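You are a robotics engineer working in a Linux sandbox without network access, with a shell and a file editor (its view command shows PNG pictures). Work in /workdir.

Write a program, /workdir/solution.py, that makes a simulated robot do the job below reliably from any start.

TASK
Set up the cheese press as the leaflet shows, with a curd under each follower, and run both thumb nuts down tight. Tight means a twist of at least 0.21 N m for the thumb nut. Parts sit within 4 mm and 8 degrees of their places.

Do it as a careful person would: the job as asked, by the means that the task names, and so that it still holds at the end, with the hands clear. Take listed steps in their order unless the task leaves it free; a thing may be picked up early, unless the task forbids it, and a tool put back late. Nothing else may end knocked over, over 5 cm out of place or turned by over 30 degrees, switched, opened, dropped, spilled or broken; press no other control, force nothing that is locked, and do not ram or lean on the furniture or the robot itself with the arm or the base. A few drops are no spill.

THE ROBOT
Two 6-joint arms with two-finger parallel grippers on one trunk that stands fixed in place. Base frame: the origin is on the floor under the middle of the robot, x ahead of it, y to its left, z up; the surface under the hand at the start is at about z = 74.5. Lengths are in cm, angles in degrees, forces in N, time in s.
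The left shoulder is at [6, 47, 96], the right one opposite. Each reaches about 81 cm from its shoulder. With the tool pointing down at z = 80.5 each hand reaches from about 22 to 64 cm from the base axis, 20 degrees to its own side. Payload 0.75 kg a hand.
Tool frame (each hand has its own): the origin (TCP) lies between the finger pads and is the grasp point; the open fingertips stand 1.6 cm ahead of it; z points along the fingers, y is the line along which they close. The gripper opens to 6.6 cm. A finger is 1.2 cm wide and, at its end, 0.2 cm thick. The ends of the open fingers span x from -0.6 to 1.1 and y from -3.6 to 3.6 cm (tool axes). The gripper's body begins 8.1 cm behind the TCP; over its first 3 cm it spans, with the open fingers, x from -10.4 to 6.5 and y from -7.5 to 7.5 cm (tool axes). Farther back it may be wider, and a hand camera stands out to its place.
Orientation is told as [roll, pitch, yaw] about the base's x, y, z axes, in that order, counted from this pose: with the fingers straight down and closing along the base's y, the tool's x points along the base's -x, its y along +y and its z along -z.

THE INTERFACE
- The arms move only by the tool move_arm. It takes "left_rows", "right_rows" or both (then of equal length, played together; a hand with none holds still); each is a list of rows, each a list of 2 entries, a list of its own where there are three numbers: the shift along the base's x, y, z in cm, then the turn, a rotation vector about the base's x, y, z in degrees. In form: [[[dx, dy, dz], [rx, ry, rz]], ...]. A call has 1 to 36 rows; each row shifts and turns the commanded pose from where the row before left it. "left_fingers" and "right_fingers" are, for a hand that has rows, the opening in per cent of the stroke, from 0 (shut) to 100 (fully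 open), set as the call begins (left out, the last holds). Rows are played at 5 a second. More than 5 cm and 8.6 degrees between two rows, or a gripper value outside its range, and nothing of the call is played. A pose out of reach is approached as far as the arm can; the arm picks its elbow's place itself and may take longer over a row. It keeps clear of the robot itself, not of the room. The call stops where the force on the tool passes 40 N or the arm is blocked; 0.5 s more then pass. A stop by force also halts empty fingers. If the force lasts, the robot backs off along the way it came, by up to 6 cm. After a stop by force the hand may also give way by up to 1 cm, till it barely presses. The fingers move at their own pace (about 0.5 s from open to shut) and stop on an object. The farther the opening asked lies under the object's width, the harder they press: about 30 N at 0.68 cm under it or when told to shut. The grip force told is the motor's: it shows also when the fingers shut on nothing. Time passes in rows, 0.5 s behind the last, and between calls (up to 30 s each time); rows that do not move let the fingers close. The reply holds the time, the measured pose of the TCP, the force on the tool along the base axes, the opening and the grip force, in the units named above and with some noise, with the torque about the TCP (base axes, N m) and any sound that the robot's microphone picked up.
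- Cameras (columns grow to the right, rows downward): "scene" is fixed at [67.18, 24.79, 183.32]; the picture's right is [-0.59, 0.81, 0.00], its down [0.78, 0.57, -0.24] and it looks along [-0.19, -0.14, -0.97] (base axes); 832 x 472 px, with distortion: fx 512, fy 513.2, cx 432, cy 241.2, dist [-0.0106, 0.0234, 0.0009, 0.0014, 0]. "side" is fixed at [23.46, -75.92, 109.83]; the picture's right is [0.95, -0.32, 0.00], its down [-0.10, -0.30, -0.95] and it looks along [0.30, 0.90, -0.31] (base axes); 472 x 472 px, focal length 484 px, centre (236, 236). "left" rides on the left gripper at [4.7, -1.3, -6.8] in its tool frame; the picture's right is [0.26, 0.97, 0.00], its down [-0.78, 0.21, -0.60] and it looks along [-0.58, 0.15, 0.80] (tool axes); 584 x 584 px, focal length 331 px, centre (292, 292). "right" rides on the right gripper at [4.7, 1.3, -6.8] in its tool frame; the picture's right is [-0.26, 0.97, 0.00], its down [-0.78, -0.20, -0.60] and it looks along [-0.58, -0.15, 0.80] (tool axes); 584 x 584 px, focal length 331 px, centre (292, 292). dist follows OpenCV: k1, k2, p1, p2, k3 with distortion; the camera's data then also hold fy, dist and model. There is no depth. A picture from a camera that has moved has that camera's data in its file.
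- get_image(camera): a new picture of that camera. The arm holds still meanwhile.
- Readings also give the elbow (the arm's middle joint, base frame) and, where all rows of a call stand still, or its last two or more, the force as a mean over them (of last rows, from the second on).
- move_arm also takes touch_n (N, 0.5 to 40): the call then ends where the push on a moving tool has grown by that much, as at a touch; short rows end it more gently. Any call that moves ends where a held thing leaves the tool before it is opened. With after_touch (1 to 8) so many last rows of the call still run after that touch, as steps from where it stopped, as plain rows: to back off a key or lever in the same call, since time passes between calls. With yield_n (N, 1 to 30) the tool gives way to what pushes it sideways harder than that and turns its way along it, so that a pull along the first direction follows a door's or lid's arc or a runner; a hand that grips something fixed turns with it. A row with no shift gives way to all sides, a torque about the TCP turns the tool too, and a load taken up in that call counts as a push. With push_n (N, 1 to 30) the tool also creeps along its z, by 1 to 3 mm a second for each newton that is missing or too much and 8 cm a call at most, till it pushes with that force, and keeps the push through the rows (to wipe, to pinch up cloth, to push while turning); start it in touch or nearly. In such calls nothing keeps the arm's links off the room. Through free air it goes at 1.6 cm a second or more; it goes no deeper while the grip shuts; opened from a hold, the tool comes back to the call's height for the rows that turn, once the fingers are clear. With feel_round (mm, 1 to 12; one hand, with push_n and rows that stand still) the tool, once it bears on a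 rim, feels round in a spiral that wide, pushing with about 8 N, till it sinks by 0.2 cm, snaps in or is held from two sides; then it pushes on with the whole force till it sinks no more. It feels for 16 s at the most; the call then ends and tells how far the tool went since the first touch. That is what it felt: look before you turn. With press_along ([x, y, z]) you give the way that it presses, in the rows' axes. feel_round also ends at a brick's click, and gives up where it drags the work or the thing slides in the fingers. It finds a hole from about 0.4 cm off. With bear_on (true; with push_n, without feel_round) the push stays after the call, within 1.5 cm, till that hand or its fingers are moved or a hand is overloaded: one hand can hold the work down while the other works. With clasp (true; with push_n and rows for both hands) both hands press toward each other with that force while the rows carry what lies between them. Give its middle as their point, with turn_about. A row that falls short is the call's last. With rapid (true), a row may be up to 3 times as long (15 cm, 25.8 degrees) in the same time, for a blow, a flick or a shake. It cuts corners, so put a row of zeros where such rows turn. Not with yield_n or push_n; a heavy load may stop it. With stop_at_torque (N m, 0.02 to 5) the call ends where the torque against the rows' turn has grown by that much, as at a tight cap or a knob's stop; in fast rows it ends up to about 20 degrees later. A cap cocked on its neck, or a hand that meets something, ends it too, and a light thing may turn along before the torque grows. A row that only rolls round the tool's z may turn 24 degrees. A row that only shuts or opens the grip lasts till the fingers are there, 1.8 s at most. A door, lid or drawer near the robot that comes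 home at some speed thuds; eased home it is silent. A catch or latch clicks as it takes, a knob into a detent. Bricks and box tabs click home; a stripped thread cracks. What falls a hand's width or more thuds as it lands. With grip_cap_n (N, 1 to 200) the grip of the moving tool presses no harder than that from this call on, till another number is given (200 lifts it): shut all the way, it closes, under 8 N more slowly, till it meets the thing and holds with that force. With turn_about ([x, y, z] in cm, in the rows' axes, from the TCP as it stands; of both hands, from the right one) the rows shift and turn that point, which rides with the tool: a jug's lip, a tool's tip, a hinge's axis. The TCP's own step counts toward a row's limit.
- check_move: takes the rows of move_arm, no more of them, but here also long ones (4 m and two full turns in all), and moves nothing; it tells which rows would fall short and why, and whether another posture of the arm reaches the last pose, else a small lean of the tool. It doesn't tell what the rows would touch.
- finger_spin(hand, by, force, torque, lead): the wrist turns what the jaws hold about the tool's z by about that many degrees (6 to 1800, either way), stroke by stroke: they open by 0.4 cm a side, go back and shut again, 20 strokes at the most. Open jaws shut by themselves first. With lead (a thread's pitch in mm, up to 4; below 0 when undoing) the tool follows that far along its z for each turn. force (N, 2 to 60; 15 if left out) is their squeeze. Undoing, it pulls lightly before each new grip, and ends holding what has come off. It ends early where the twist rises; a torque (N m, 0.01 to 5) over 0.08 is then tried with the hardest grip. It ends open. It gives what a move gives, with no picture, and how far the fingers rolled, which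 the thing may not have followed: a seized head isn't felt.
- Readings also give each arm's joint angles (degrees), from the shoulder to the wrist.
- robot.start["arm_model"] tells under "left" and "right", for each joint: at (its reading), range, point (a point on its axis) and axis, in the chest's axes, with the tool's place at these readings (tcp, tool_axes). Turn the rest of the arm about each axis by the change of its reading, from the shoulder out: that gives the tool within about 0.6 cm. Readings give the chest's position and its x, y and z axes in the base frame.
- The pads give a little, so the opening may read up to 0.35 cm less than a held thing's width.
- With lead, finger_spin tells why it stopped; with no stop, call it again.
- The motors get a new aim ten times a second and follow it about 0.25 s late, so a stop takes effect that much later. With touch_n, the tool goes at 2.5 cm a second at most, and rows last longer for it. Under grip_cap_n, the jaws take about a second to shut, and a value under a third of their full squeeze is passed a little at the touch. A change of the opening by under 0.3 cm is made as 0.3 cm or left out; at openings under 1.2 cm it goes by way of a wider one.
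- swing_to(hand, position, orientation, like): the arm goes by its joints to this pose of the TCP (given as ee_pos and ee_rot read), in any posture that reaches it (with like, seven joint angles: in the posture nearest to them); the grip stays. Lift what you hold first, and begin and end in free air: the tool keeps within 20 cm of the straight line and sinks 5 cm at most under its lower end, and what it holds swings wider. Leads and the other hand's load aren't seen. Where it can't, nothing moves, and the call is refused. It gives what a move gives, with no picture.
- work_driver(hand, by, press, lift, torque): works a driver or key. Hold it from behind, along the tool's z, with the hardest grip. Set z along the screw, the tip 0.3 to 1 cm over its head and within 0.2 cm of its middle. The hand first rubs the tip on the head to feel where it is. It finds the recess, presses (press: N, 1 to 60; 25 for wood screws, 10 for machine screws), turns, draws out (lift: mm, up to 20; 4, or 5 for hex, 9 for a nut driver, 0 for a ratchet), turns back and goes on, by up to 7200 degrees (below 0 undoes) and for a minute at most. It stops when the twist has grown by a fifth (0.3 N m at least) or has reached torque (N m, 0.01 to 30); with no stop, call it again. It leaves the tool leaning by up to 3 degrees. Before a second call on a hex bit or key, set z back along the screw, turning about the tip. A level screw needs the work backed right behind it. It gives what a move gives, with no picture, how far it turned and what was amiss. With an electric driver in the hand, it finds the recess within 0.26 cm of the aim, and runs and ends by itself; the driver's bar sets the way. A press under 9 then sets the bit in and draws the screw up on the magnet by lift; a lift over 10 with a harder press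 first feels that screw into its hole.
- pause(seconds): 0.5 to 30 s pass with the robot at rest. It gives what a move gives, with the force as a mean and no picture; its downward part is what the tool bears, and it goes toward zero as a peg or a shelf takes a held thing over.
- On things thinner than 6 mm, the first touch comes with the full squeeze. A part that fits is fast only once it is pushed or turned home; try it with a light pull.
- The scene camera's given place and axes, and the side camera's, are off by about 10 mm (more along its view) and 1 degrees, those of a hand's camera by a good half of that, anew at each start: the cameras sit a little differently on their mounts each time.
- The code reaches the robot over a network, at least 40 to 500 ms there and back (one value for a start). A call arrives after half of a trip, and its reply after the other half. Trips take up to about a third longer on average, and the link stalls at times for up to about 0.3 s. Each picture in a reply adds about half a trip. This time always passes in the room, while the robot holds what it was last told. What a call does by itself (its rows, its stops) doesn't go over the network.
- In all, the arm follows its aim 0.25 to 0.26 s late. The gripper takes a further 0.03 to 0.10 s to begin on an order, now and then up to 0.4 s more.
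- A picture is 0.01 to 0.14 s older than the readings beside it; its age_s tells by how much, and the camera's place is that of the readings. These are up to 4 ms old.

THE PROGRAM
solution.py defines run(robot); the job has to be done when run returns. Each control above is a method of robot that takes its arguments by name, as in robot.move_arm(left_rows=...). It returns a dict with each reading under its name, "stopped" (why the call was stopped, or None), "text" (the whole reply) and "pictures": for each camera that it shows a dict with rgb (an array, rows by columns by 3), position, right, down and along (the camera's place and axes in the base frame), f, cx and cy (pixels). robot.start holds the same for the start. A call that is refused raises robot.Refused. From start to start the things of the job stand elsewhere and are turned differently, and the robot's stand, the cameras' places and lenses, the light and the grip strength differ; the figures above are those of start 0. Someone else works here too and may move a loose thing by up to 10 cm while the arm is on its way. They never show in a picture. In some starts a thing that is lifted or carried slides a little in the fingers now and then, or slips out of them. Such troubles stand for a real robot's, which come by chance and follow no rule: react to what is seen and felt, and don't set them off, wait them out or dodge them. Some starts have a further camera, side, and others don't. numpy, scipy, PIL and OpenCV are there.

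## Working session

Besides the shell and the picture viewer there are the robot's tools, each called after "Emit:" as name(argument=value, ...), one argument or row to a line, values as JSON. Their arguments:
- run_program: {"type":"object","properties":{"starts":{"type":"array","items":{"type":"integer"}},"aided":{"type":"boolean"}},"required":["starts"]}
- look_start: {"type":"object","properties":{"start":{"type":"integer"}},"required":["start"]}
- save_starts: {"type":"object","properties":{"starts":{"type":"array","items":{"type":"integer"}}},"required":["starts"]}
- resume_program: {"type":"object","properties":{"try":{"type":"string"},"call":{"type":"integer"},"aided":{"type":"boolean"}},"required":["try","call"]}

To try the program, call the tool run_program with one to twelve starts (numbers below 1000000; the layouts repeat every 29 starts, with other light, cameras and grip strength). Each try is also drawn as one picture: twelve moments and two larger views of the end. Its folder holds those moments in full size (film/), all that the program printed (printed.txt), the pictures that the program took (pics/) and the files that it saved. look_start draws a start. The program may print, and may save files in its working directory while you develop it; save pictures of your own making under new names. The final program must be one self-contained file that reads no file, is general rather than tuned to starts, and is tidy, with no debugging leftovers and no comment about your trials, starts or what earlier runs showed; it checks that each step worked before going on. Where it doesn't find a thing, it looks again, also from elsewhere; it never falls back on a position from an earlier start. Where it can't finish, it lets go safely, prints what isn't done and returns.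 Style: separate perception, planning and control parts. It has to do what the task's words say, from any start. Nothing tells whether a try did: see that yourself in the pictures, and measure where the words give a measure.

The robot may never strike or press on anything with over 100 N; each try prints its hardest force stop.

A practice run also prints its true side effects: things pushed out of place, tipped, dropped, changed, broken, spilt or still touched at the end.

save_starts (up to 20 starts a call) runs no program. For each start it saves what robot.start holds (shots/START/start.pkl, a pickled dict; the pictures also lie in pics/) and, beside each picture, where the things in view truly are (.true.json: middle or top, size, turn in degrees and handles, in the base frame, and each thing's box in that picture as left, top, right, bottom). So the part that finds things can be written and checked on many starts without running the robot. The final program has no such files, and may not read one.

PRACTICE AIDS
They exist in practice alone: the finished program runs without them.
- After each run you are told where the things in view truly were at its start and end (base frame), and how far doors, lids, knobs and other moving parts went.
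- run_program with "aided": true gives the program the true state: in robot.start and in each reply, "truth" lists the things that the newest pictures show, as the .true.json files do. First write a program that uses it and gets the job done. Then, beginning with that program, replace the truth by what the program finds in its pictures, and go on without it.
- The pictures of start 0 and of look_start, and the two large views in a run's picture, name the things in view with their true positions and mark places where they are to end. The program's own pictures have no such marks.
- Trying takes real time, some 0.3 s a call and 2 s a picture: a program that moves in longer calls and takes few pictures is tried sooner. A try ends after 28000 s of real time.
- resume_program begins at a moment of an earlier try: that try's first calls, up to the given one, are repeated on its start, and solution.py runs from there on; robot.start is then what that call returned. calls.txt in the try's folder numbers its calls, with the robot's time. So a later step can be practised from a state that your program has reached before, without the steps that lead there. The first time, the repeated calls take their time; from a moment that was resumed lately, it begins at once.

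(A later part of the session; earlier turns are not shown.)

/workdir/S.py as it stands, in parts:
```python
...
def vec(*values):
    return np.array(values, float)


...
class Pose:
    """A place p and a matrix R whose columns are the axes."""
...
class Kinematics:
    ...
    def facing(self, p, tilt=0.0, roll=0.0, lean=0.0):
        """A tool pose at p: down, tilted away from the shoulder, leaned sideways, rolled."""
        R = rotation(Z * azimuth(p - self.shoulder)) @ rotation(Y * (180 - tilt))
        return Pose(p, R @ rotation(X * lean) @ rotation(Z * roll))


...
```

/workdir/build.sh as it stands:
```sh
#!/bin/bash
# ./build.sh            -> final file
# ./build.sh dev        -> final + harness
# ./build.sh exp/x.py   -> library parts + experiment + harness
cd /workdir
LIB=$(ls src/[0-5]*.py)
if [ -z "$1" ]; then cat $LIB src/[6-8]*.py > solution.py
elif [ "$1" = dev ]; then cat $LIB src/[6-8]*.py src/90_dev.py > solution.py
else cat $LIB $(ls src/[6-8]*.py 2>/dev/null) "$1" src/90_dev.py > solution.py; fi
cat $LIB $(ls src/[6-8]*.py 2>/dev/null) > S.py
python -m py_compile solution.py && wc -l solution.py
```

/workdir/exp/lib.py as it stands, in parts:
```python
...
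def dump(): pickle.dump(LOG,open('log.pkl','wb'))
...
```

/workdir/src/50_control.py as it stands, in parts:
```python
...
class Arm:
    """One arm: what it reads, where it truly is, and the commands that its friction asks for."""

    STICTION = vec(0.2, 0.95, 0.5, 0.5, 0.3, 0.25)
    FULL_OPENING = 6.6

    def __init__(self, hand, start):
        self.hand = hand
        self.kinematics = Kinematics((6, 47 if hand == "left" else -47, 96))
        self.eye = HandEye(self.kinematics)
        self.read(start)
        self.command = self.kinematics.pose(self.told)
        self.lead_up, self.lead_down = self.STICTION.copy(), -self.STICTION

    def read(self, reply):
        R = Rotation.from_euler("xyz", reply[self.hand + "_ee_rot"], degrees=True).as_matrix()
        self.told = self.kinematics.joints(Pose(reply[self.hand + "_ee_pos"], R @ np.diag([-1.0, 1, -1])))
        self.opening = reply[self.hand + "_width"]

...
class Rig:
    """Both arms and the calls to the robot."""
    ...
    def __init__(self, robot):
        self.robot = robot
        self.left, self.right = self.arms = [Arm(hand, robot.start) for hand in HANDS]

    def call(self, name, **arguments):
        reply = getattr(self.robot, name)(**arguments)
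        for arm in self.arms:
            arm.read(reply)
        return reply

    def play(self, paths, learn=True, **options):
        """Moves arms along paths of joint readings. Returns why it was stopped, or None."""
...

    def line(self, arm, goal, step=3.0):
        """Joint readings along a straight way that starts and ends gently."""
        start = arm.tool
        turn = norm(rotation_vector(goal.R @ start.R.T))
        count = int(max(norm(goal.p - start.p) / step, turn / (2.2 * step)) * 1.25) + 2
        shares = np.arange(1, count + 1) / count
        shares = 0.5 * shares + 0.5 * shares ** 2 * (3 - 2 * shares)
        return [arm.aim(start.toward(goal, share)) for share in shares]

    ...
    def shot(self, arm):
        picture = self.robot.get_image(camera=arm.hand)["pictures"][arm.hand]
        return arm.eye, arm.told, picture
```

View /workdir/v/a.png

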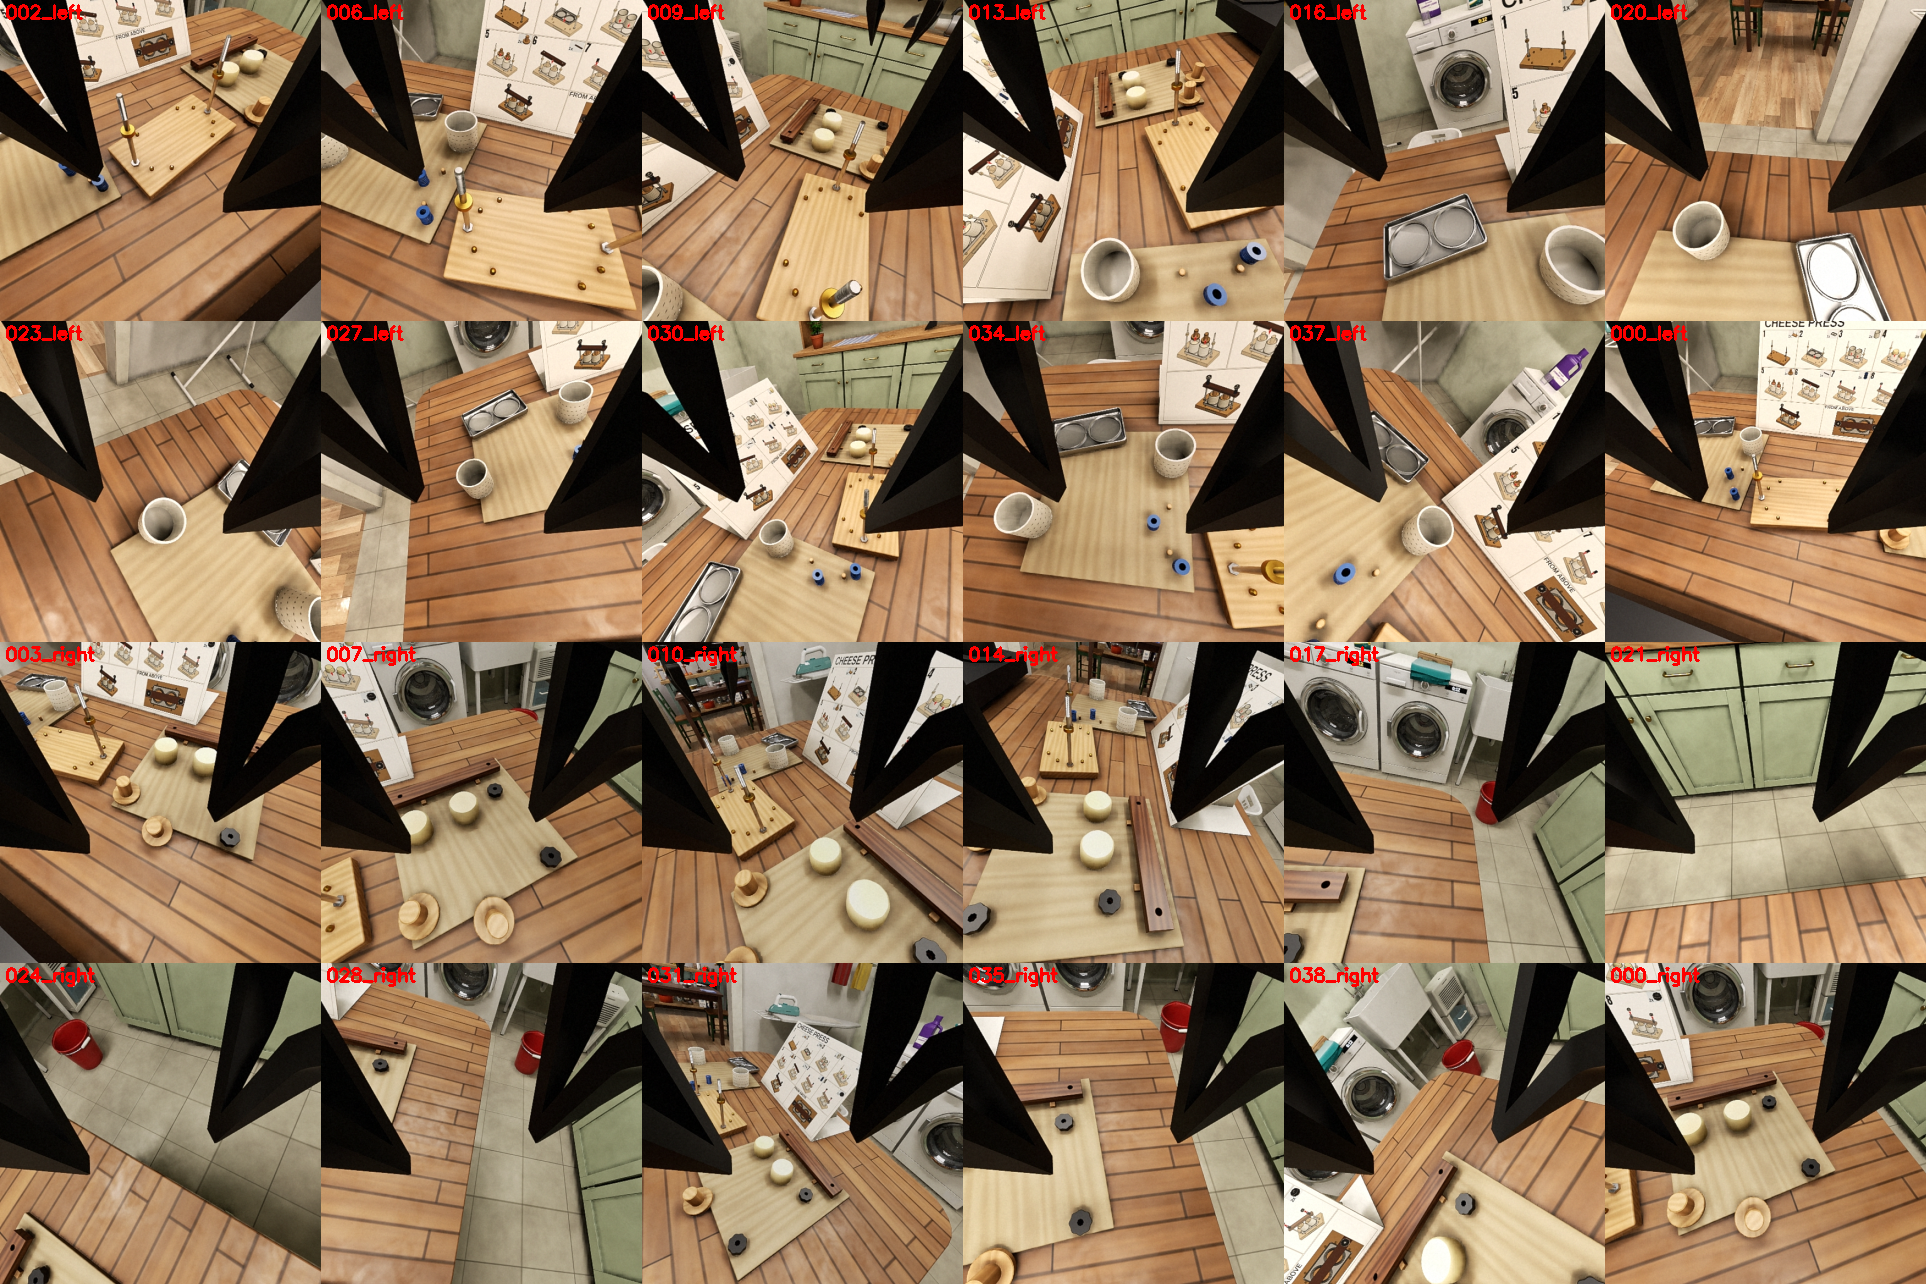

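View /workdir/v/b.png

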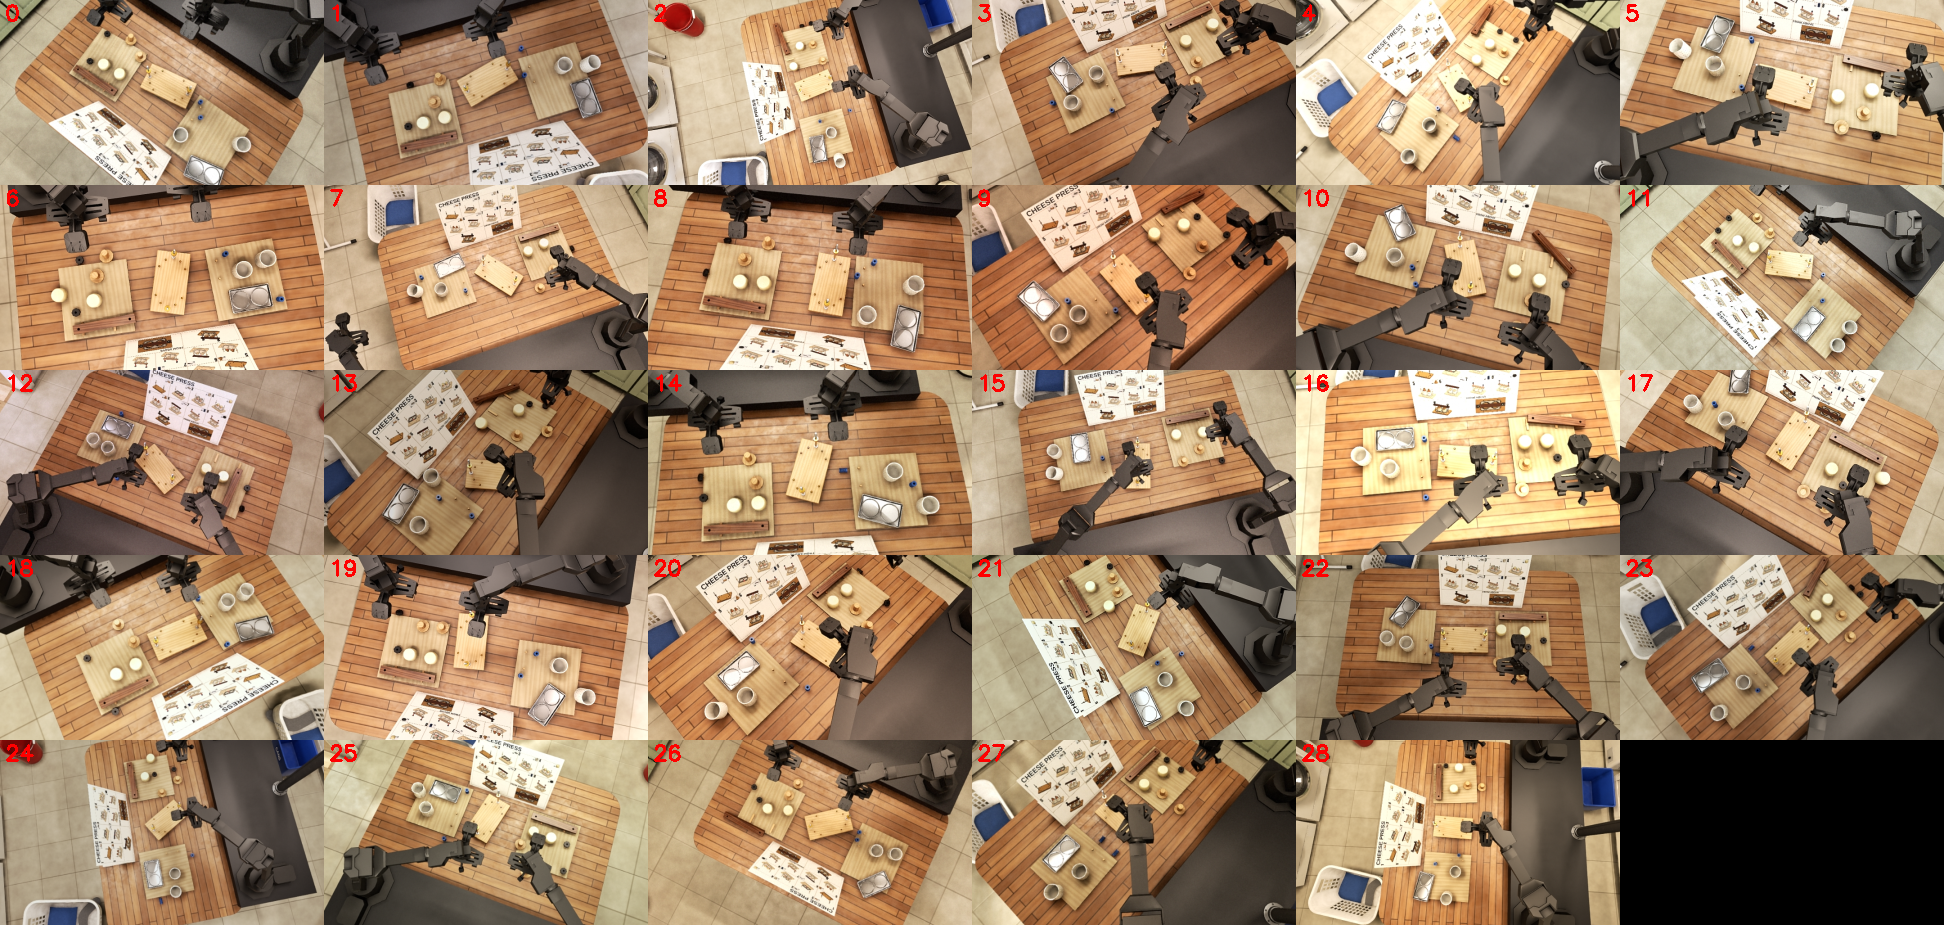

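```bash
cd /workdir; python - <<'EOF'
import re
s=open('src/50_control.py').read()
s=s.replace('''        R = Rotation.from_euler("xyz", reply[self.hand + "_ee_rot"], degrees=True).as_matrix()
        self.told = self.kinematics.joints(Pose(reply[self.hand + "_ee_pos"], R @ np.diag([-1.0, 1, -1])))
''','''        R = Rotation.from_euler("xyz", reply[self.hand + "_ee_rot"], degrees=True).as_matrix()
        self.told = self.kinematics.joints(Pose(reply[self.hand + "_ee_pos"], R @ self.FINGERS_DOWN))
''')
s=s.replace('''    FULL_OPENING = 6.6
''','''    FULL_OPENING = 6.6
    FINGERS_DOWN = np.diag([-1.0, 1, -1])
''')
s=s.replace('''    def line(self''','''    def anchor(self, arm):
        """Names the commanded pose outright, as rows only tell its changes."""
        q = arm.kinematics.joints(arm.command)
        angles = Rotation.from_matrix(arm.command.R @ arm.FINGERS_DOWN).as_euler("xyz", degrees=True)
        joints = self.reply[arm.hand + "_joint angles"]
        self.call("swing_to", hand=arm.hand, position=arm.command.p.tolist(), orientation=angles.tolist(), like=joints)

    def line(self''')
s=s.replace('''        self.robot = robot
        self.left''','''        self.robot, self.reply = robot, robot.start
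        self.left''')
s=s.replace("        reply = getattr(self.robot, name)(**arguments)\n","        reply = self.reply = getattr(self.robot, name)(**arguments)\n")
s=s.replace("        q = arm.kinematics.joints(arm.command)\n        angles","        angles")
open('src/50_control.py','w').write(s)
EOF
cat > exp/sv.py <<'EOF'

SURVEY=[(32,20,98,0,0,0),(40,16,98,5,-50,0),(50,18,99,10,-85,0),(57,27,98,10,-10,-15),(59,40,98,8,60,0),(55,54,99,3,90,10),(44,54,98,0,20,18),(34,44,102,-8,10,-15),(42,36,108,15,55,0),(47,34,98,-12,-25,0),(50,22,99,28,50,10)]
def survey(rig):
    shots=[]
    for a in rig.arms: rig.anchor(a)
    for x,y,z,t,r,l in SURVEY:
        rig.play({a: rig.line(a,a.kinematics.facing(vec(x,yy,z),t,s*r,s*l),3.6) for a,s,yy in ((rig.left,1,y),(rig.right,-1,-1-0.85*y))})
        shots+=[rig.shot(a) for a in rig.arms]
    return shots
def thing(n): return [t for t in SPY.truth if t['name']==n]
EOF
cat exp/sv.py > exp/e6.py; cat >> exp/e6.py <<'EOF'
def run(robot):
    rig=Rig(robot)
    shots=survey(rig); robot.get_image(camera='scene')
    _pickle.dump([(e is rig.right.eye,q,p) for e,q,p in shots],open('shots.pkl','wb'))
EOF
./build.sh exp/e6.py
```

```text
482 solution.py
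```

Emit:
run_program(
  starts=[0,1,2,4,9,10,12,13,14,16,23,27],
)

```text
start 0: the program ran to its end; ended at 40 s after 36 calls; force stops 0; side effects: none; picture: runs/011_start0/film.png
truly, at the start (base frame, cm): cheese press base middle [44.9, 11.2, 83.3], turned 101.0 degrees; whey pan middle [66.7, 45.7, 76.3], turned 103.0 degrees; cheese mold middle [47.8, 52.1, 78.5], turned -107.0 degrees; cheese curd middle [54.2, -10.2, 77.5], turned -85.0 degrees; follower middle [36.8, -17.6, 77.3], turned 173.0 degrees; cheese mold middle [60.1, 28.6, 78.5], turned -52.0 degrees; cheese curd middle [55.0, -19.2, 77.5], turned -85.0 degrees; follower middle [41.3, -8.2, 77.7], turned -61.0 degrees; press bar middle [63.2, -17.9, 77.1], turned -85.0 degrees; press spring middle [48.5, 31.5, 77.0], turned 86.0 degrees; press spring middle [42.7, 27.6, 77.0], turned -178.0 degrees; thumb nut middle [57.5, -26.4, 76.3], turned 131.0 degrees; thumb nut middle [41.6, -28.9, 76.3], turned 155.0 degrees; second cheese press parts board middle [53.0, -18.8, 75.4], turned -85.0 degrees
truly, at the end (base frame, cm): cheese press base middle [44.9, 11.2, 83.3], turned 101.0 degrees; whey pan middle [66.7, 45.7, 76.3], turned 103.0 degrees; cheese mold middle [47.8, 52.1, 78.5], turned -107.0 degrees; cheese curd middle [54.2, -10.2, 77.5], turned -85.0 degrees; follower middle [36.8, -17.6, 77.3], turned 173.0 degrees; cheese mold middle [60.1, 28.6, 78.5], turned -52.0 degrees; cheese curd middle [55.0, -19.2, 77.5], turned -85.0 degrees; follower middle [41.3, -8.2, 77.7], turned -61.0 degrees; press bar middle [63.2, -17.9, 77.1], turned -85.0 degrees; press spring middle [48.5, 31.5, 77.0], turned 86.0 degrees; press spring middle [42.7, 27.6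, 77.0], turned -178.0 degrees; thumb nut middle [57.5, -26.4, 76.3], turned 131.0 degrees; thumb nut middle [41.6, -28.9, 76.3], turned 155.0 degrees; second cheese press parts board middle [53.0, -18.8, 75.4], turned -85.0 degrees; first cheese press parts board middle [53.5, 39.0, 75.6], turned -90.0 degrees; cheese press leaflet middle [79.5, 10.0, 87.8], turned -90.0 degrees

start 1: the program ran to its end; ended at 43 s after 36 calls; force stops 0; side effects: none; picture: runs/011_start1/film.png
truly, at the start (base frame, cm): cheese press base middle [45.1, 4.8, 83.3], turned -76.0 degrees; whey pan middle [64.5, 42.9, 76.3], turned 1.0 degrees; cheese mold middle [51.2, 49.0, 78.2], turned 93.0 degrees; cheese curd middle [55.2, -16.8, 77.5], turned -93.0 degrees; follower middle [38.3, -14.8, 77.5], turned 165.0 degrees; cheese mold middle [48.7, 37.6, 78.5], turned -109.0 degrees; cheese curd middle [54.8, -25.8, 77.5], turned -93.0 degrees; follower middle [47.6, -19.5, 77.7], turned -83.0 degrees; press bar middle [63.1, -25.6, 77.1], turned -93.0 degrees; press spring middle [47.7, 20.6, 77.0], turned -150.0 degrees; press spring middle [35.7, 23.1, 76.0], turned 160.0 degrees; thumb nut middle [54.4, -32.6, 76.3], turned -146.0 degrees; thumb nut middle [37.5, -27.9, 75.7], turned -91.0 degrees; second cheese press parts board middle [52.9, -25.2, 75.4], turned -93.0 degrees; first cheese press parts board middle [53.5, 34.0, 75.6], turned -90.0 degrees
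truly, at the end (base frame, cm): cheese press base middle [45.1, 4.8, 83.3], turned -76.0 degrees; whey pan middle [64.5, 42.9, 76.3], turned 1.0 degrees; cheese mold middle [51.2, 49.0, 78.2], turned 93.0 degrees; cheese curd middle [55.2, -16.8, 77.5], turned -93.0 degrees; follower middle [38.3, -14.8, 77.5], turned 165.0 degrees; cheese mold middle [48.7, 37.6, 78.5], turned -109.0 degrees; cheese curd middle [54.8, -25.8, 77.5], turned -93.0 degrees; follower middle [47.6, -19.5, 77.7], turned -83.0 degrees; press bar middle [63.1, -25.6, 77.1], turned -93.0 degrees; press spring middle [47.7, 20.6, 77.0], turned -150.0 degrees; press spring middle [35.7, 23.1, 76.0], turned 160.0 degrees; thumb nut middle [54.4, -32.6, 76.3], turned -146.0 degrees; thumb nut middle [37.5, -27.9, 75.7], turned -91.0 degrees; second cheese press parts board middle [52.9, -25.2, 75.4], turned -93.0 degrees; first cheese press parts board middle [53.5, 34.0, 75.6], turned -90.0 degrees; cheese press leaflet middle [79.5, 9.5, 87.8], turned -92.0 degrees

start 2: the program ran to its end; ended at 39 s after 36 calls; force stops 0; side effects: none; picture: runs/011_start2/film.png
truly, at the start (base frame, cm): cheese press base middle [52.4, 2.4, 83.3], turned -172.0 degrees; whey pan middle [60.0, 40.4, 76.3], turned -95.0 degrees; cheese mold middle [49.4, 49.5, 78.1], turned -158.0 degrees; cheese curd middle [62.5, -12.5, 77.5], turned 129.0 degrees; follower middle [43.5, -12.0, 77.7], turned 63.0 degrees; cheese mold middle [50.0, 32.5, 78.5], turned -90.0 degrees; cheese curd middle [55.5, -24.5, 77.5], turned -90.0 degrees; follower middle [47.0, -24.0, 77.7], turned 154.0 degrees; press bar middle [66.0, -32.8, 76.8], turned 99.0 degrees; press spring middle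 [54.9, 24.8, 77.0], turned 129.0 degrees; press spring middle [35.0, 23.0, 76.0], turned 135.0 degrees; thumb nut middle [51.0, -38.3, 75.8], turned -179.0 degrees; thumb nut middle [44.5, -38.6, 75.5], turned 23.0 degrees; second cheese press parts board middle [53.5, -24.0, 75.4], turned -90.0 degrees; first cheese press parts board middle [53.5, 34.0, 75.6], turned -90.0 degrees
truly, at the end (base frame, cm): cheese press base middle [52.4, 2.4, 83.3], turned -172.0 degrees; whey pan middle [60.0, 40.4, 76.3], turned -95.0 degrees; cheese mold middle [49.4, 49.5, 78.1], turned -158.0 degrees; cheese curd middle [62.5, -12.5, 77.5], turned 129.0 degrees; follower middle [43.5, -12.0, 77.7], turned 63.0 degrees; cheese mold middle [50.0, 32.5, 78.5], turned -90.0 degrees; cheese curd middle [55.5, -24.5, 77.5], turned -90.0 degrees; follower middle [47.0, -24.0, 77.7], turned 154.0 degrees; press bar middle [66.0, -32.8, 76.8], turned 99.0 degrees; press spring middle [54.9, 24.8, 77.0], turned 129.0 degrees; press spring middle [35.0, 23.0, 76.0], turned 135.0 degrees; thumb nut middle [51.0, -38.3, 75.8], turned -179.0 degrees; thumb nut middle [44.5, -38.6, 75.5], turned 23.0 degrees; second cheese press parts board middle [53.5, -24.0, 75.4], turned -90.0 degrees; first cheese press parts board middle [53.5, 34.0, 75.6], turned -90.0 degrees; cheese press leaflet middle [80.3, 4.9, 87.8], turned -90.0 degrees

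start 4: the program ran to its end; ended at 35 s after 36 calls; force stops 0; side effects: none; picture: runs/011_start4/film.png
truly, at the start (base frame, cm): cheese press base middle [51.2, 5.6, 83.3], turned -21.0 degrees; whey pan middle [68.3, 37.4, 76.2], turned 104.0 degrees; cheese mold middle [48.3, 45.7, 78.5], turned 121.0 degrees; cheese curd middle [52.8, -11.3, 77.5], turned 120.0 degrees; follower middle [44.4, -24.3, 77.7], turned 178.0 degrees; cheese mold middle [50.0, 29.5, 78.5], turned 176.0 degrees; cheese curd middle [52.8, -23.2, 77.5], turned -137.0 degrees; follower middle [34.8, -11.8, 76.7], turned -22.0 degrees; press bar middle [65.9, -34.7, 76.5], turned 101.0 degrees; press spring middle [52.5, 20.9, 77.0], turned 12.0 degrees; press spring middle [36.8, 26.3, 75.4], turned 95.0 degrees; thumb nut middle [53.5, -34.1, 76.3], turned 93.0 degrees; thumb nut middle [43.3, -34.8, 76.3], turned 94.0 degrees; second cheese press parts board middle [52.6, -23.0, 75.4], turned -89.0 degrees; first cheese press parts board middle [53.5, 34.0, 75.6], turned -90.0 degrees
truly, at the end (base frame, cm): cheese press base middle [51.2, 5.6, 83.3], turned -21.0 degrees; whey pan middle [68.3, 37.4, 76.2], turned 104.0 degrees; cheese mold middle [48.3, 45.7, 78.5], turned 121.0 degrees; cheese curd middle [52.8, -11.3, 77.5], turned 120.0 degrees; follower middle [44.4, -24.3, 77.7], turned 178.0 degrees; cheese mold middle [50.0, 29.5, 78.5], turned 176.0 degrees; cheese curd middle [52.8, -23.2, 77.5], turned -137.0 degrees; follower middle [34.8, -11.8, 76.7], turned -22.0 degrees; press bar middle [65.9, -34.7, 76.5], turned 101.0 degrees; press spring middle [52.5, 20.9, 77.0], turned 12.0 degrees; press spring middle [36.8, 26.3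, 75.4], turned 95.0 degrees; thumb nut middle [53.5, -34.1, 76.3], turned 93.0 degrees; thumb nut middle [43.3, -34.8, 76.3], turned 94.0 degrees; second cheese press parts board middle [52.6, -23.0, 75.4], turned -89.0 degrees; first cheese press parts board middle [53.5, 34.0, 75.6], turned -90.0 degrees; cheese press leaflet middle [79.6, 5.0, 87.8], turned -90.0 degrees

start 9: the program ran to its end; ended at 43 s after 36 calls; force stops 0; side effects: none; picture: runs/011_start9/film.png
truly, at the start (base frame, cm): cheese press base middle [53.7, 9.0, 83.3], turned 2.0 degrees; whey pan middle [70.3, 41.4, 76.3], turned 10.0 degrees; cheese mold middle [53.7, 41.3, 78.5], turned 56.0 degrees; cheese curd middle [64.1, -12.4, 77.5], turned 156.0 degrees; follower middle [47.3, -25.6, 77.7], turned 139.0 degrees; cheese mold middle [55.3, 32.1, 78.5], turned -89.0 degrees; cheese curd middle [59.6, -25.4, 77.5], turned -91.0 degrees; follower middle [41.5, -13.1, 77.3], turned 102.0 degrees; press bar middle [69.2, -34.2, 76.8], turned 85.0 degrees; press spring middle [62.9, 32.5, 77.0], turned -62.0 degrees; press spring middle [48.4, 20.2, 77.0], turned 100.0 degrees; thumb nut middle [59.4, -33.9, 76.3], turned -91.0 degrees; thumb nut middle [44.7, -37.9, 76.3], turned -48.0 degrees; second cheese press parts board middle [57.6, -24.9, 75.4], turned -91.0 degrees; first cheese press parts board middle [58.8, 33.7, 75.6], turned -89.0 degrees
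truly, at the end (base frame, cm): cheese press base middle [53.7, 9.0, 83.3], turned 2.0 degrees; whey pan middle [70.3, 41.4, 76.3], turned 10.0 degrees; cheese mold middle [53.7, 41.3, 78.5], turned 56.0 degrees; cheese curd middle [64.1, -12.4, 77.5], turned 156.0 degrees; follower middle [47.3, -25.6, 77.7], turned 139.0 degrees; cheese mold middle [55.3, 32.1, 78.5], turned -89.0 degrees; cheese curd middle [59.6, -25.4, 77.5], turned -91.0 degrees; follower middle [41.5, -13.1, 77.3], turned 102.0 degrees; press bar middle [69.2, -34.2, 76.8], turned 85.0 degrees; press spring middle [62.9, 32.5, 77.0], turned -62.0 degrees; press spring middle [48.4, 20.2, 77.0], turned 100.0 degrees; thumb nut middle [59.4, -33.9, 76.3], turned -91.0 degrees; thumb nut middle [44.7, -37.9, 76.3], turned -48.0 degrees; second cheese press parts board middle [57.6, -24.9, 75.4], turned -91.0 degrees; first cheese press parts board middle [58.8, 33.7, 75.6], turned -89.0 degrees; cheese press leaflet middle [84.4, 6.4, 87.8], turned -91.0 degrees

start 10: the program ran to its end; ended at 41 s after 36 calls; force stops 0; side effects: none; picture: runs/011_start10/film.png
truly, at the start (base frame, cm): cheese press base middle [52.8, 13.9, 83.3], turned -154.0 degrees; whey pan middle [65.9, 46.0, 76.3], turned 40.0 degrees; cheese mold middle [48.0, 58.9, 78.2], turned -113.0 degrees; cheese curd middle [56.2, -6.1, 77.5], turned -90.0 degrees; follower middle [34.6, -11.7, 76.7], turned 135.0 degrees; cheese mold middle [49.9, 42.3, 78.5], turned -91.0 degrees; cheese curd middle [54.7, -16.4, 77.5], turned -128.0 degrees; follower middle [46.2, -15.0, 77.7], turned -90.0 degrees; press bar middle [68.9, -20.6, 76.6], turned -129.0 degrees; press spring middle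 [47.9, 34.8, 77.0], turned -93.0 degrees; press spring middle [41.3, 31.3, 77.0], turned -53.0 degrees; thumb nut middle [56.2, -27.5, 76.3], turned 165.0 degrees; thumb nut middle [40.6, -21.3, 76.3], turned -171.0 degrees; second cheese press parts board middle [54.2, -14.6, 75.4], turned -90.0 degrees
truly, at the end (base frame, cm): cheese press base middle [52.8, 13.9, 83.3], turned -154.0 degrees; whey pan middle [65.9, 46.0, 76.3], turned 40.0 degrees; cheese mold middle [48.0, 58.9, 78.2], turned -113.0 degrees; cheese curd middle [56.2, -6.1, 77.5], turned -90.0 degrees; follower middle [34.6, -11.7, 76.7], turned 135.0 degrees; cheese mold middle [49.9, 42.3, 78.5], turned -91.0 degrees; cheese curd middle [54.7, -16.4, 77.5], turned -128.0 degrees; follower middle [46.2, -15.0, 77.7], turned -90.0 degrees; press bar middle [68.9, -20.6, 76.6], turned -129.0 degrees; press spring middle [47.9, 34.8, 77.0], turned -93.0 degrees; press spring middle [41.3, 31.3, 77.0], turned -53.0 degrees; thumb nut middle [56.2, -27.5, 76.3], turned 165.0 degrees; thumb nut middle [40.6, -21.3, 76.3], turned -171.0 degrees; second cheese press parts board middle [54.2, -14.6, 75.4], turned -90.0 degrees; first cheese press parts board middle [53.5, 43.8, 75.6], turned -91.0 degrees; cheese press leaflet middle [80.0, 14.9, 87.8], turned -89.0 degrees

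start 12: the program ran to its end; ended at 35 s after 36 calls; force stops 0; side effects: none; picture: runs/011_start12/film.png
truly, at the start (base frame, cm): cheese press base middle [48.0, 5.3, 83.3], turned 61.0 degrees; whey pan middle [61.0, 34.0, 76.3], turned -90.0 degrees; cheese mold middle [49.1, 41.3, 78.5], turned -69.0 degrees; cheese curd middle [55.7, -16.5, 77.5], turned -94.0 degrees; follower middle [44.0, -16.9, 77.7], turned -3.0 degrees; cheese mold middle [47.7, 32.6, 78.5], turned 94.0 degrees; cheese curd middle [55.0, -25.5, 77.5], turned -94.0 degrees; follower middle [36.4, -20.7, 76.7], turned 78.0 degrees; press bar middle [50.0, -31.2, 76.7], turned 176.0 degrees; press spring middle [68.7, 35.3, 76.0], turned 58.0 degrees; press spring middle [36.0, 23.0, 76.0], turned 168.0 degrees; thumb nut middle [54.2, -38.1, 76.3], turned -122.0 degrees; thumb nut middle [43.9, -38.5, 75.8], turned 140.0 degrees; first cheese press parts board middle [53.5, 34.0, 75.6], turned -90.0 degrees; second cheese press parts board middle [53.1, -24.8, 75.4], turned -94.0 degrees
truly, at the end (base frame, cm): cheese press base middle [48.0, 5.3, 83.3], turned 61.0 degrees; whey pan middle [61.0, 34.0, 76.3], turned -90.0 degrees; cheese mold middle [49.1, 41.3, 78.5], turned -69.0 degrees; cheese curd middle [55.7, -16.5, 77.5], turned -94.0 degrees; follower middle [44.0, -16.9, 77.7], turned -3.0 degrees; cheese mold middle [47.7, 32.6, 78.5], turned 94.0 degrees; cheese curd middle [55.0, -25.5, 77.5], turned -94.0 degrees; follower middle [36.4, -20.7, 76.7], turned 78.0 degrees; press bar middle [50.0, -31.2, 76.7], turned 176.0 degrees; press spring middle [68.7, 35.3, 76.0], turned 58.0 degrees; press spring middle [36.0, 23.0, 76.0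], turned 168.0 degrees; thumb nut middle [54.2, -38.1, 76.3], turned -122.0 degrees; thumb nut middle [43.9, -38.5, 75.8], turned 140.0 degrees; second cheese press parts board middle [53.1, -24.8, 75.4], turned -94.0 degrees; first cheese press parts board middle [53.5, 34.0, 75.6], turned -90.0 degrees; cheese press leaflet middle [80.3, 2.9, 87.8], turned -90.0 degrees

start 13: the program ran to its end; ended at 44 s after 36 calls; force stops 0; side effects: none; picture: runs/011_start13/film.png
truly, at the start (base frame, cm): cheese press base middle [44.8, 6.9, 83.3], turned 33.0 degrees; whey pan middle [67.9, 39.5, 76.2], turned -80.0 degrees; cheese mold middle [64.3, 24.0, 78.5], turned 7.0 degrees; cheese curd middle [64.1, -9.6, 77.3], turned -142.0 degrees; follower middle [47.5, -14.7, 77.7], turned -7.0 degrees; cheese mold middle [55.2, 41.4, 78.5], turned 123.0 degrees; cheese curd middle [54.2, -25.6, 77.5], turned 116.0 degrees; follower middle [37.3, -25.1, 77.3], turned -24.0 degrees; press bar middle [68.8, -27.8, 76.6], turned 57.0 degrees; press spring middle [56.8, 28.6, 77.0], turned 128.0 degrees; press spring middle [41.4, 26.2, 77.0], turned 105.0 degrees; thumb nut middle [52.3, -32.4, 76.3], turned -111.0 degrees; thumb nut middle [45.5, -36.2, 76.3], turned -10.0 degrees; second cheese press parts board middle [53.5, -24.0, 75.4], turned -90.0 degrees; first cheese press parts board middle [53.4, 34.6, 75.6], turned -90.0 degrees
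truly, at the end (base frame, cm): cheese press base middle [44.8, 6.9, 83.3], turned 33.0 degrees; whey pan middle [67.9, 39.5, 76.2], turned -80.0 degrees; cheese mold middle [64.3, 24.0, 78.5], turned 7.0 degrees; cheese curd middle [64.1, -9.6, 77.3], turned -142.0 degrees; follower middle [47.5, -14.7, 77.7], turned -7.0 degrees; cheese mold middle [55.2, 41.4, 78.5], turned 123.0 degrees; cheese curd middle [54.2, -25.6, 77.5], turned 116.0 degrees; follower middle [37.3, -25.1, 77.3], turned -24.0 degrees; press bar middle [68.8, -27.8, 76.6], turned 57.0 degrees; press spring middle [56.8, 28.6, 77.0], turned 128.0 degrees; press spring middle [41.4, 26.2, 77.0], turned 105.0 degrees; thumb nut middle [52.3, -32.4, 76.3], turned -111.0 degrees; thumb nut middle [45.5, -36.2, 76.3], turned -10.0 degrees; second cheese press parts board middle [53.5, -24.0, 75.4], turned -90.0 degrees; first cheese press parts board middle [53.4, 34.6, 75.6], turned -90.0 degrees; cheese press leaflet middle [80.0, 7.1, 87.8], turned -89.0 degrees

start 14: the program ran to its end; ended at 37 s after 36 calls; force stops 0; side effects: none; picture: runs/011_start14/film.png
truly, at the start (base frame, cm): cheese press base middle [44.1, 14.9, 83.3], turned -18.0 degrees; whey pan middle [61.3, 40.2, 76.3], turned 72.0 degrees; cheese mold middle [60.6, 57.3, 78.5], turned 159.0 degrees; cheese curd middle [55.9, -4.8, 77.5], turned -89.0 degrees; follower middle [47.8, -6.1, 77.7], turned 14.0 degrees; cheese mold middle [47.5, 46.3, 78.5], turned 94.0 degrees; cheese curd middle [56.0, -13.8, 77.5], turned -89.0 degrees; follower middle [37.8, -9.0, 77.3], turned 13.0 degrees; press bar middle [64.3, -13.2, 77.1], turned -89.0 degrees; press spring middle [52.3, 53.7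, 77.0], turned -64.0 degrees; press spring middle [44.9, 27.9, 75.4], turned -2.0 degrees; thumb nut middle [52.4, -26.1, 76.3], turned -39.0 degrees; thumb nut middle [44.3, -27.8, 75.8], turned -168.0 degrees; second cheese press parts board middle [54.0, -13.4, 75.4], turned -89.0 degrees; first cheese press parts board middle [53.5, 44.0, 75.6], turned -90.0 degrees
truly, at the end (base frame, cm): cheese press base middle [44.1, 14.9, 83.3], turned -18.0 degrees; whey pan middle [61.3, 40.2, 76.3], turned 72.0 degrees; cheese mold middle [60.6, 57.3, 78.5], turned 159.0 degrees; cheese curd middle [55.9, -4.8, 77.5], turned -89.0 degrees; follower middle [47.8, -6.1, 77.7], turned 14.0 degrees; cheese mold middle [47.5, 46.3, 78.5], turned 94.0 degrees; cheese curd middle [56.0, -13.8, 77.5], turned -89.0 degrees; follower middle [37.8, -9.0, 77.3], turned 13.0 degrees; press bar middle [64.3, -13.2, 77.1], turned -89.0 degrees; press spring middle [52.3, 53.7, 77.0], turned -64.0 degrees; press spring middle [44.9, 27.9, 75.4], turned -2.0 degrees; thumb nut middle [52.4, -26.1, 76.3], turned -39.0 degrees; thumb nut middle [44.3, -27.8, 75.8], turned -168.0 degrees; second cheese press parts board middle [54.0, -13.4, 75.4], turned -89.0 degrees; first cheese press parts board middle [53.5, 44.0, 75.6], turned -90.0 degrees; cheese press leaflet middle [79.5, 15.0, 87.8], turned -90.0 degrees

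start 16: the program ran to its end; ended at 43 s after 36 calls; force stops 0; side effects: none; picture: runs/011_start16/film.png
truly, at the start (base frame, cm): cheese press base middle [49.5, 11.5, 83.3], turned 81.0 degrees; whey pan middle [61.8, 40.0, 76.3], turned -90.0 degrees; cheese mold middle [55.0, 53.0, 78.5], turned 81.0 degrees; cheese curd middle [55.3, -12.0, 77.5], turned -91.0 degrees; follower middle [46.8, -11.3, 77.7], turned 33.0 degrees; cheese mold middle [49.0, 41.8, 78.5], turned -133.0 degrees; cheese curd middle [55.1, -21.0, 77.5], turned -91.0 degrees; follower middle [36.6, -8.6, 77.2], turned -29.0 degrees; press bar middle [63.7, -26.5, 77.1], turned -100.0 degrees; press spring middle [60.5, 28.1, 77.0], turned 83.0 degrees; press spring middle [37.0, 28.7, 76.0], turned -81.0 degrees; thumb nut middle [55.6, -33.1, 76.3], turned 152.0 degrees; thumb nut middle [48.1, -24.4, 76.3], turned -96.0 degrees; second cheese press parts board middle [53.1, -20.4, 75.4], turned -91.0 degrees; first cheese press parts board middle [54.3, 40.0, 75.6], turned -90.0 degrees
truly, at the end (base frame, cm): cheese press base middle [49.5, 11.5, 83.3], turned 81.0 degrees; whey pan middle [61.8, 40.0, 76.3], turned -90.0 degrees; cheese mold middle [55.0, 53.0, 78.5], turned 81.0 degrees; cheese curd middle [55.3, -12.0, 77.5], turned -91.0 degrees; follower middle [46.8, -11.3, 77.7], turned 33.0 degrees; cheese mold middle [49.0, 41.8, 78.5], turned -133.0 degrees; cheese curd middle [55.1, -21.0, 77.5], turned -91.0 degrees; follower middle [36.6, -8.6, 77.2], turned -29.0 degrees; press bar middle [63.7, -26.5, 77.1], turned -100.0 degrees; press spring middle [60.5, 28.1, 77.0], turned 83.0 degrees; press spring middle [37.0, 28.7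, 76.0], turned -81.0 degrees; thumb nut middle [55.6, -33.1, 76.3], turned 152.0 degrees; thumb nut middle [48.1, -24.4, 76.3], turned -96.0 degrees; second cheese press parts board middle [53.1, -20.4, 75.4], turned -91.0 degrees; first cheese press parts board middle [54.3, 40.0, 75.6], turned -90.0 degrees; cheese press leaflet middle [79.5, 10.0, 87.8], turned -90.0 degrees

start 23: the program ran to its end; ended at 39 s after 36 calls; force stops 0; side effects: none; picture: runs/011_start23/film.png
truly, at the start (base frame, cm): cheese press base middle [49.5, 8.6, 83.3], turned -87.0 degrees; whey pan middle [64.8, 45.5, 76.3], turned -95.0 degrees; cheese mold middle [48.8, 51.8, 78.5], turned -176.0 degrees; cheese curd middle [53.2, -9.9, 77.5], turned 141.0 degrees; follower middle [35.1, -15.7, 76.7], turned -50.0 degrees; cheese mold middle [51.7, 35.4, 78.5], turned -10.0 degrees; cheese curd middle [55.5, -19.5, 77.5], turned -90.0 degrees; follower middle [45.5, -19.5, 77.7], turned -90.0 degrees; press bar middle [68.3, -24.1, 76.4], turned -67.0 degrees; press spring middle [62.2, 23.0, 75.4], turned 4.0 degrees; press spring middle [45.0, 33.1, 77.0], turned -177.0 degrees; thumb nut middle [52.5, -33.4, 75.8], turned -110.0 degrees; thumb nut middle [47.1, -34.2, 75.3], turned 166.0 degrees; second cheese press parts board middle [53.5, -19.0, 75.4], turned -90.0 degrees; first cheese press parts board middle [53.5, 39.0, 75.6], turned -90.0 degrees
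truly, at the end (base frame, cm): cheese press base middle [49.5, 8.6, 83.3], turned -87.0 degrees; whey pan middle [64.8, 45.5, 76.3], turned -95.0 degrees; cheese mold middle [48.8, 51.8, 78.5], turned -176.0 degrees; cheese curd middle [53.2, -9.9, 77.5], turned 141.0 degrees; follower middle [35.1, -15.7, 76.7], turned -50.0 degrees; cheese mold middle [51.7, 35.4, 78.5], turned -10.0 degrees; cheese curd middle [55.5, -19.5, 77.5], turned -90.0 degrees; follower middle [45.5, -19.5, 77.7], turned -90.0 degrees; press bar middle [68.3, -24.1, 76.4], turned -67.0 degrees; press spring middle [62.2, 23.0, 75.4], turned 4.0 degrees; press spring middle [45.0, 33.1, 77.0], turned -177.0 degrees; thumb nut middle [52.5, -33.4, 75.8], turned -110.0 degrees; thumb nut middle [47.1, -34.2, 75.3], turned 166.0 degrees; second cheese press parts board middle [53.5, -19.0, 75.4], turned -90.0 degrees; first cheese press parts board middle [53.5, 39.0, 75.6], turned -90.0 degrees; cheese press leaflet middle [78.9, 10.3, 87.8], turned -90.0 degrees

start 27: the program ran to its end; ended at 42 s after 36 calls; force stops 0; side effects: none; picture: runs/011_start27/film.png
truly, at the start (base frame, cm): cheese press base middle [52.3, 9.3, 83.3], turned 0.0 degrees; whey pan middle [61.0, 39.3, 76.3], turned -88.0 degrees; cheese mold middle [50.5, 52.3, 78.5], turned -98.0 degrees; cheese curd middle [55.5, -10.5, 77.5], turned -90.0 degrees; follower middle [34.9, -13.1, 76.7], turned -148.0 degrees; cheese mold middle [48.1, 39.1, 78.5], turned 101.0 degrees; cheese curd middle [53.6, -22.4, 77.5], turned 26.0 degrees; follower middle [46.2, -13.4, 77.7], turned -174.0 degrees; press bar middle [63.8, -19.0, 77.1], turned -90.0 degrees; press spring middle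 [52.2, 22.6, 75.4], turned -175.0 degrees; press spring middle [43.2, 23.0, 75.4], turned 3.0 degrees; thumb nut middle [56.9, -29.7, 76.3], turned 88.0 degrees; thumb nut middle [47.7, -30.1, 76.3], turned 50.0 degrees; second cheese press parts board middle [53.5, -19.0, 75.4], turned -90.0 degrees; first cheese press parts board middle [53.5, 39.1, 75.6], turned -88.0 degrees; cheese press leaflet middle [80.1, 9.3, 87.8], turned -89.0 degrees
truly, at the end (base frame, cm): cheese press base middle [52.3, 9.3, 83.3], turned 0.0 degrees; whey pan middle [61.0, 39.3, 76.3], turned -88.0 degrees; cheese mold middle [50.5, 52.3, 78.5], turned -98.0 degrees; cheese curd middle [55.5, -10.5, 77.5], turned -90.0 degrees; follower middle [34.9, -13.1, 76.7], turned -148.0 degrees; cheese mold middle [48.1, 39.1, 78.5], turned 101.0 degrees; cheese curd middle [53.6, -22.4, 77.5], turned 26.0 degrees; follower middle [46.2, -13.4, 77.7], turned -174.0 degrees; press bar middle [63.8, -19.0, 77.1], turned -90.0 degrees; press spring middle [52.2, 22.6, 75.4], turned -175.0 degrees; press spring middle [43.2, 23.0, 75.4], turned 3.0 degrees; thumb nut middle [56.9, -29.7, 76.3], turned 88.0 degrees; thumb nut middle [47.7, -30.1, 76.3], turned 50.0 degrees; second cheese press parts board middle [53.5, -19.0, 75.4], turned -90.0 degrees; first cheese press parts board middle [53.5, 39.1, 75.6], turned -88.0 degrees; cheese press leaflet middle [80.1, 9.3, 87.8], turned -89.0 degrees
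```

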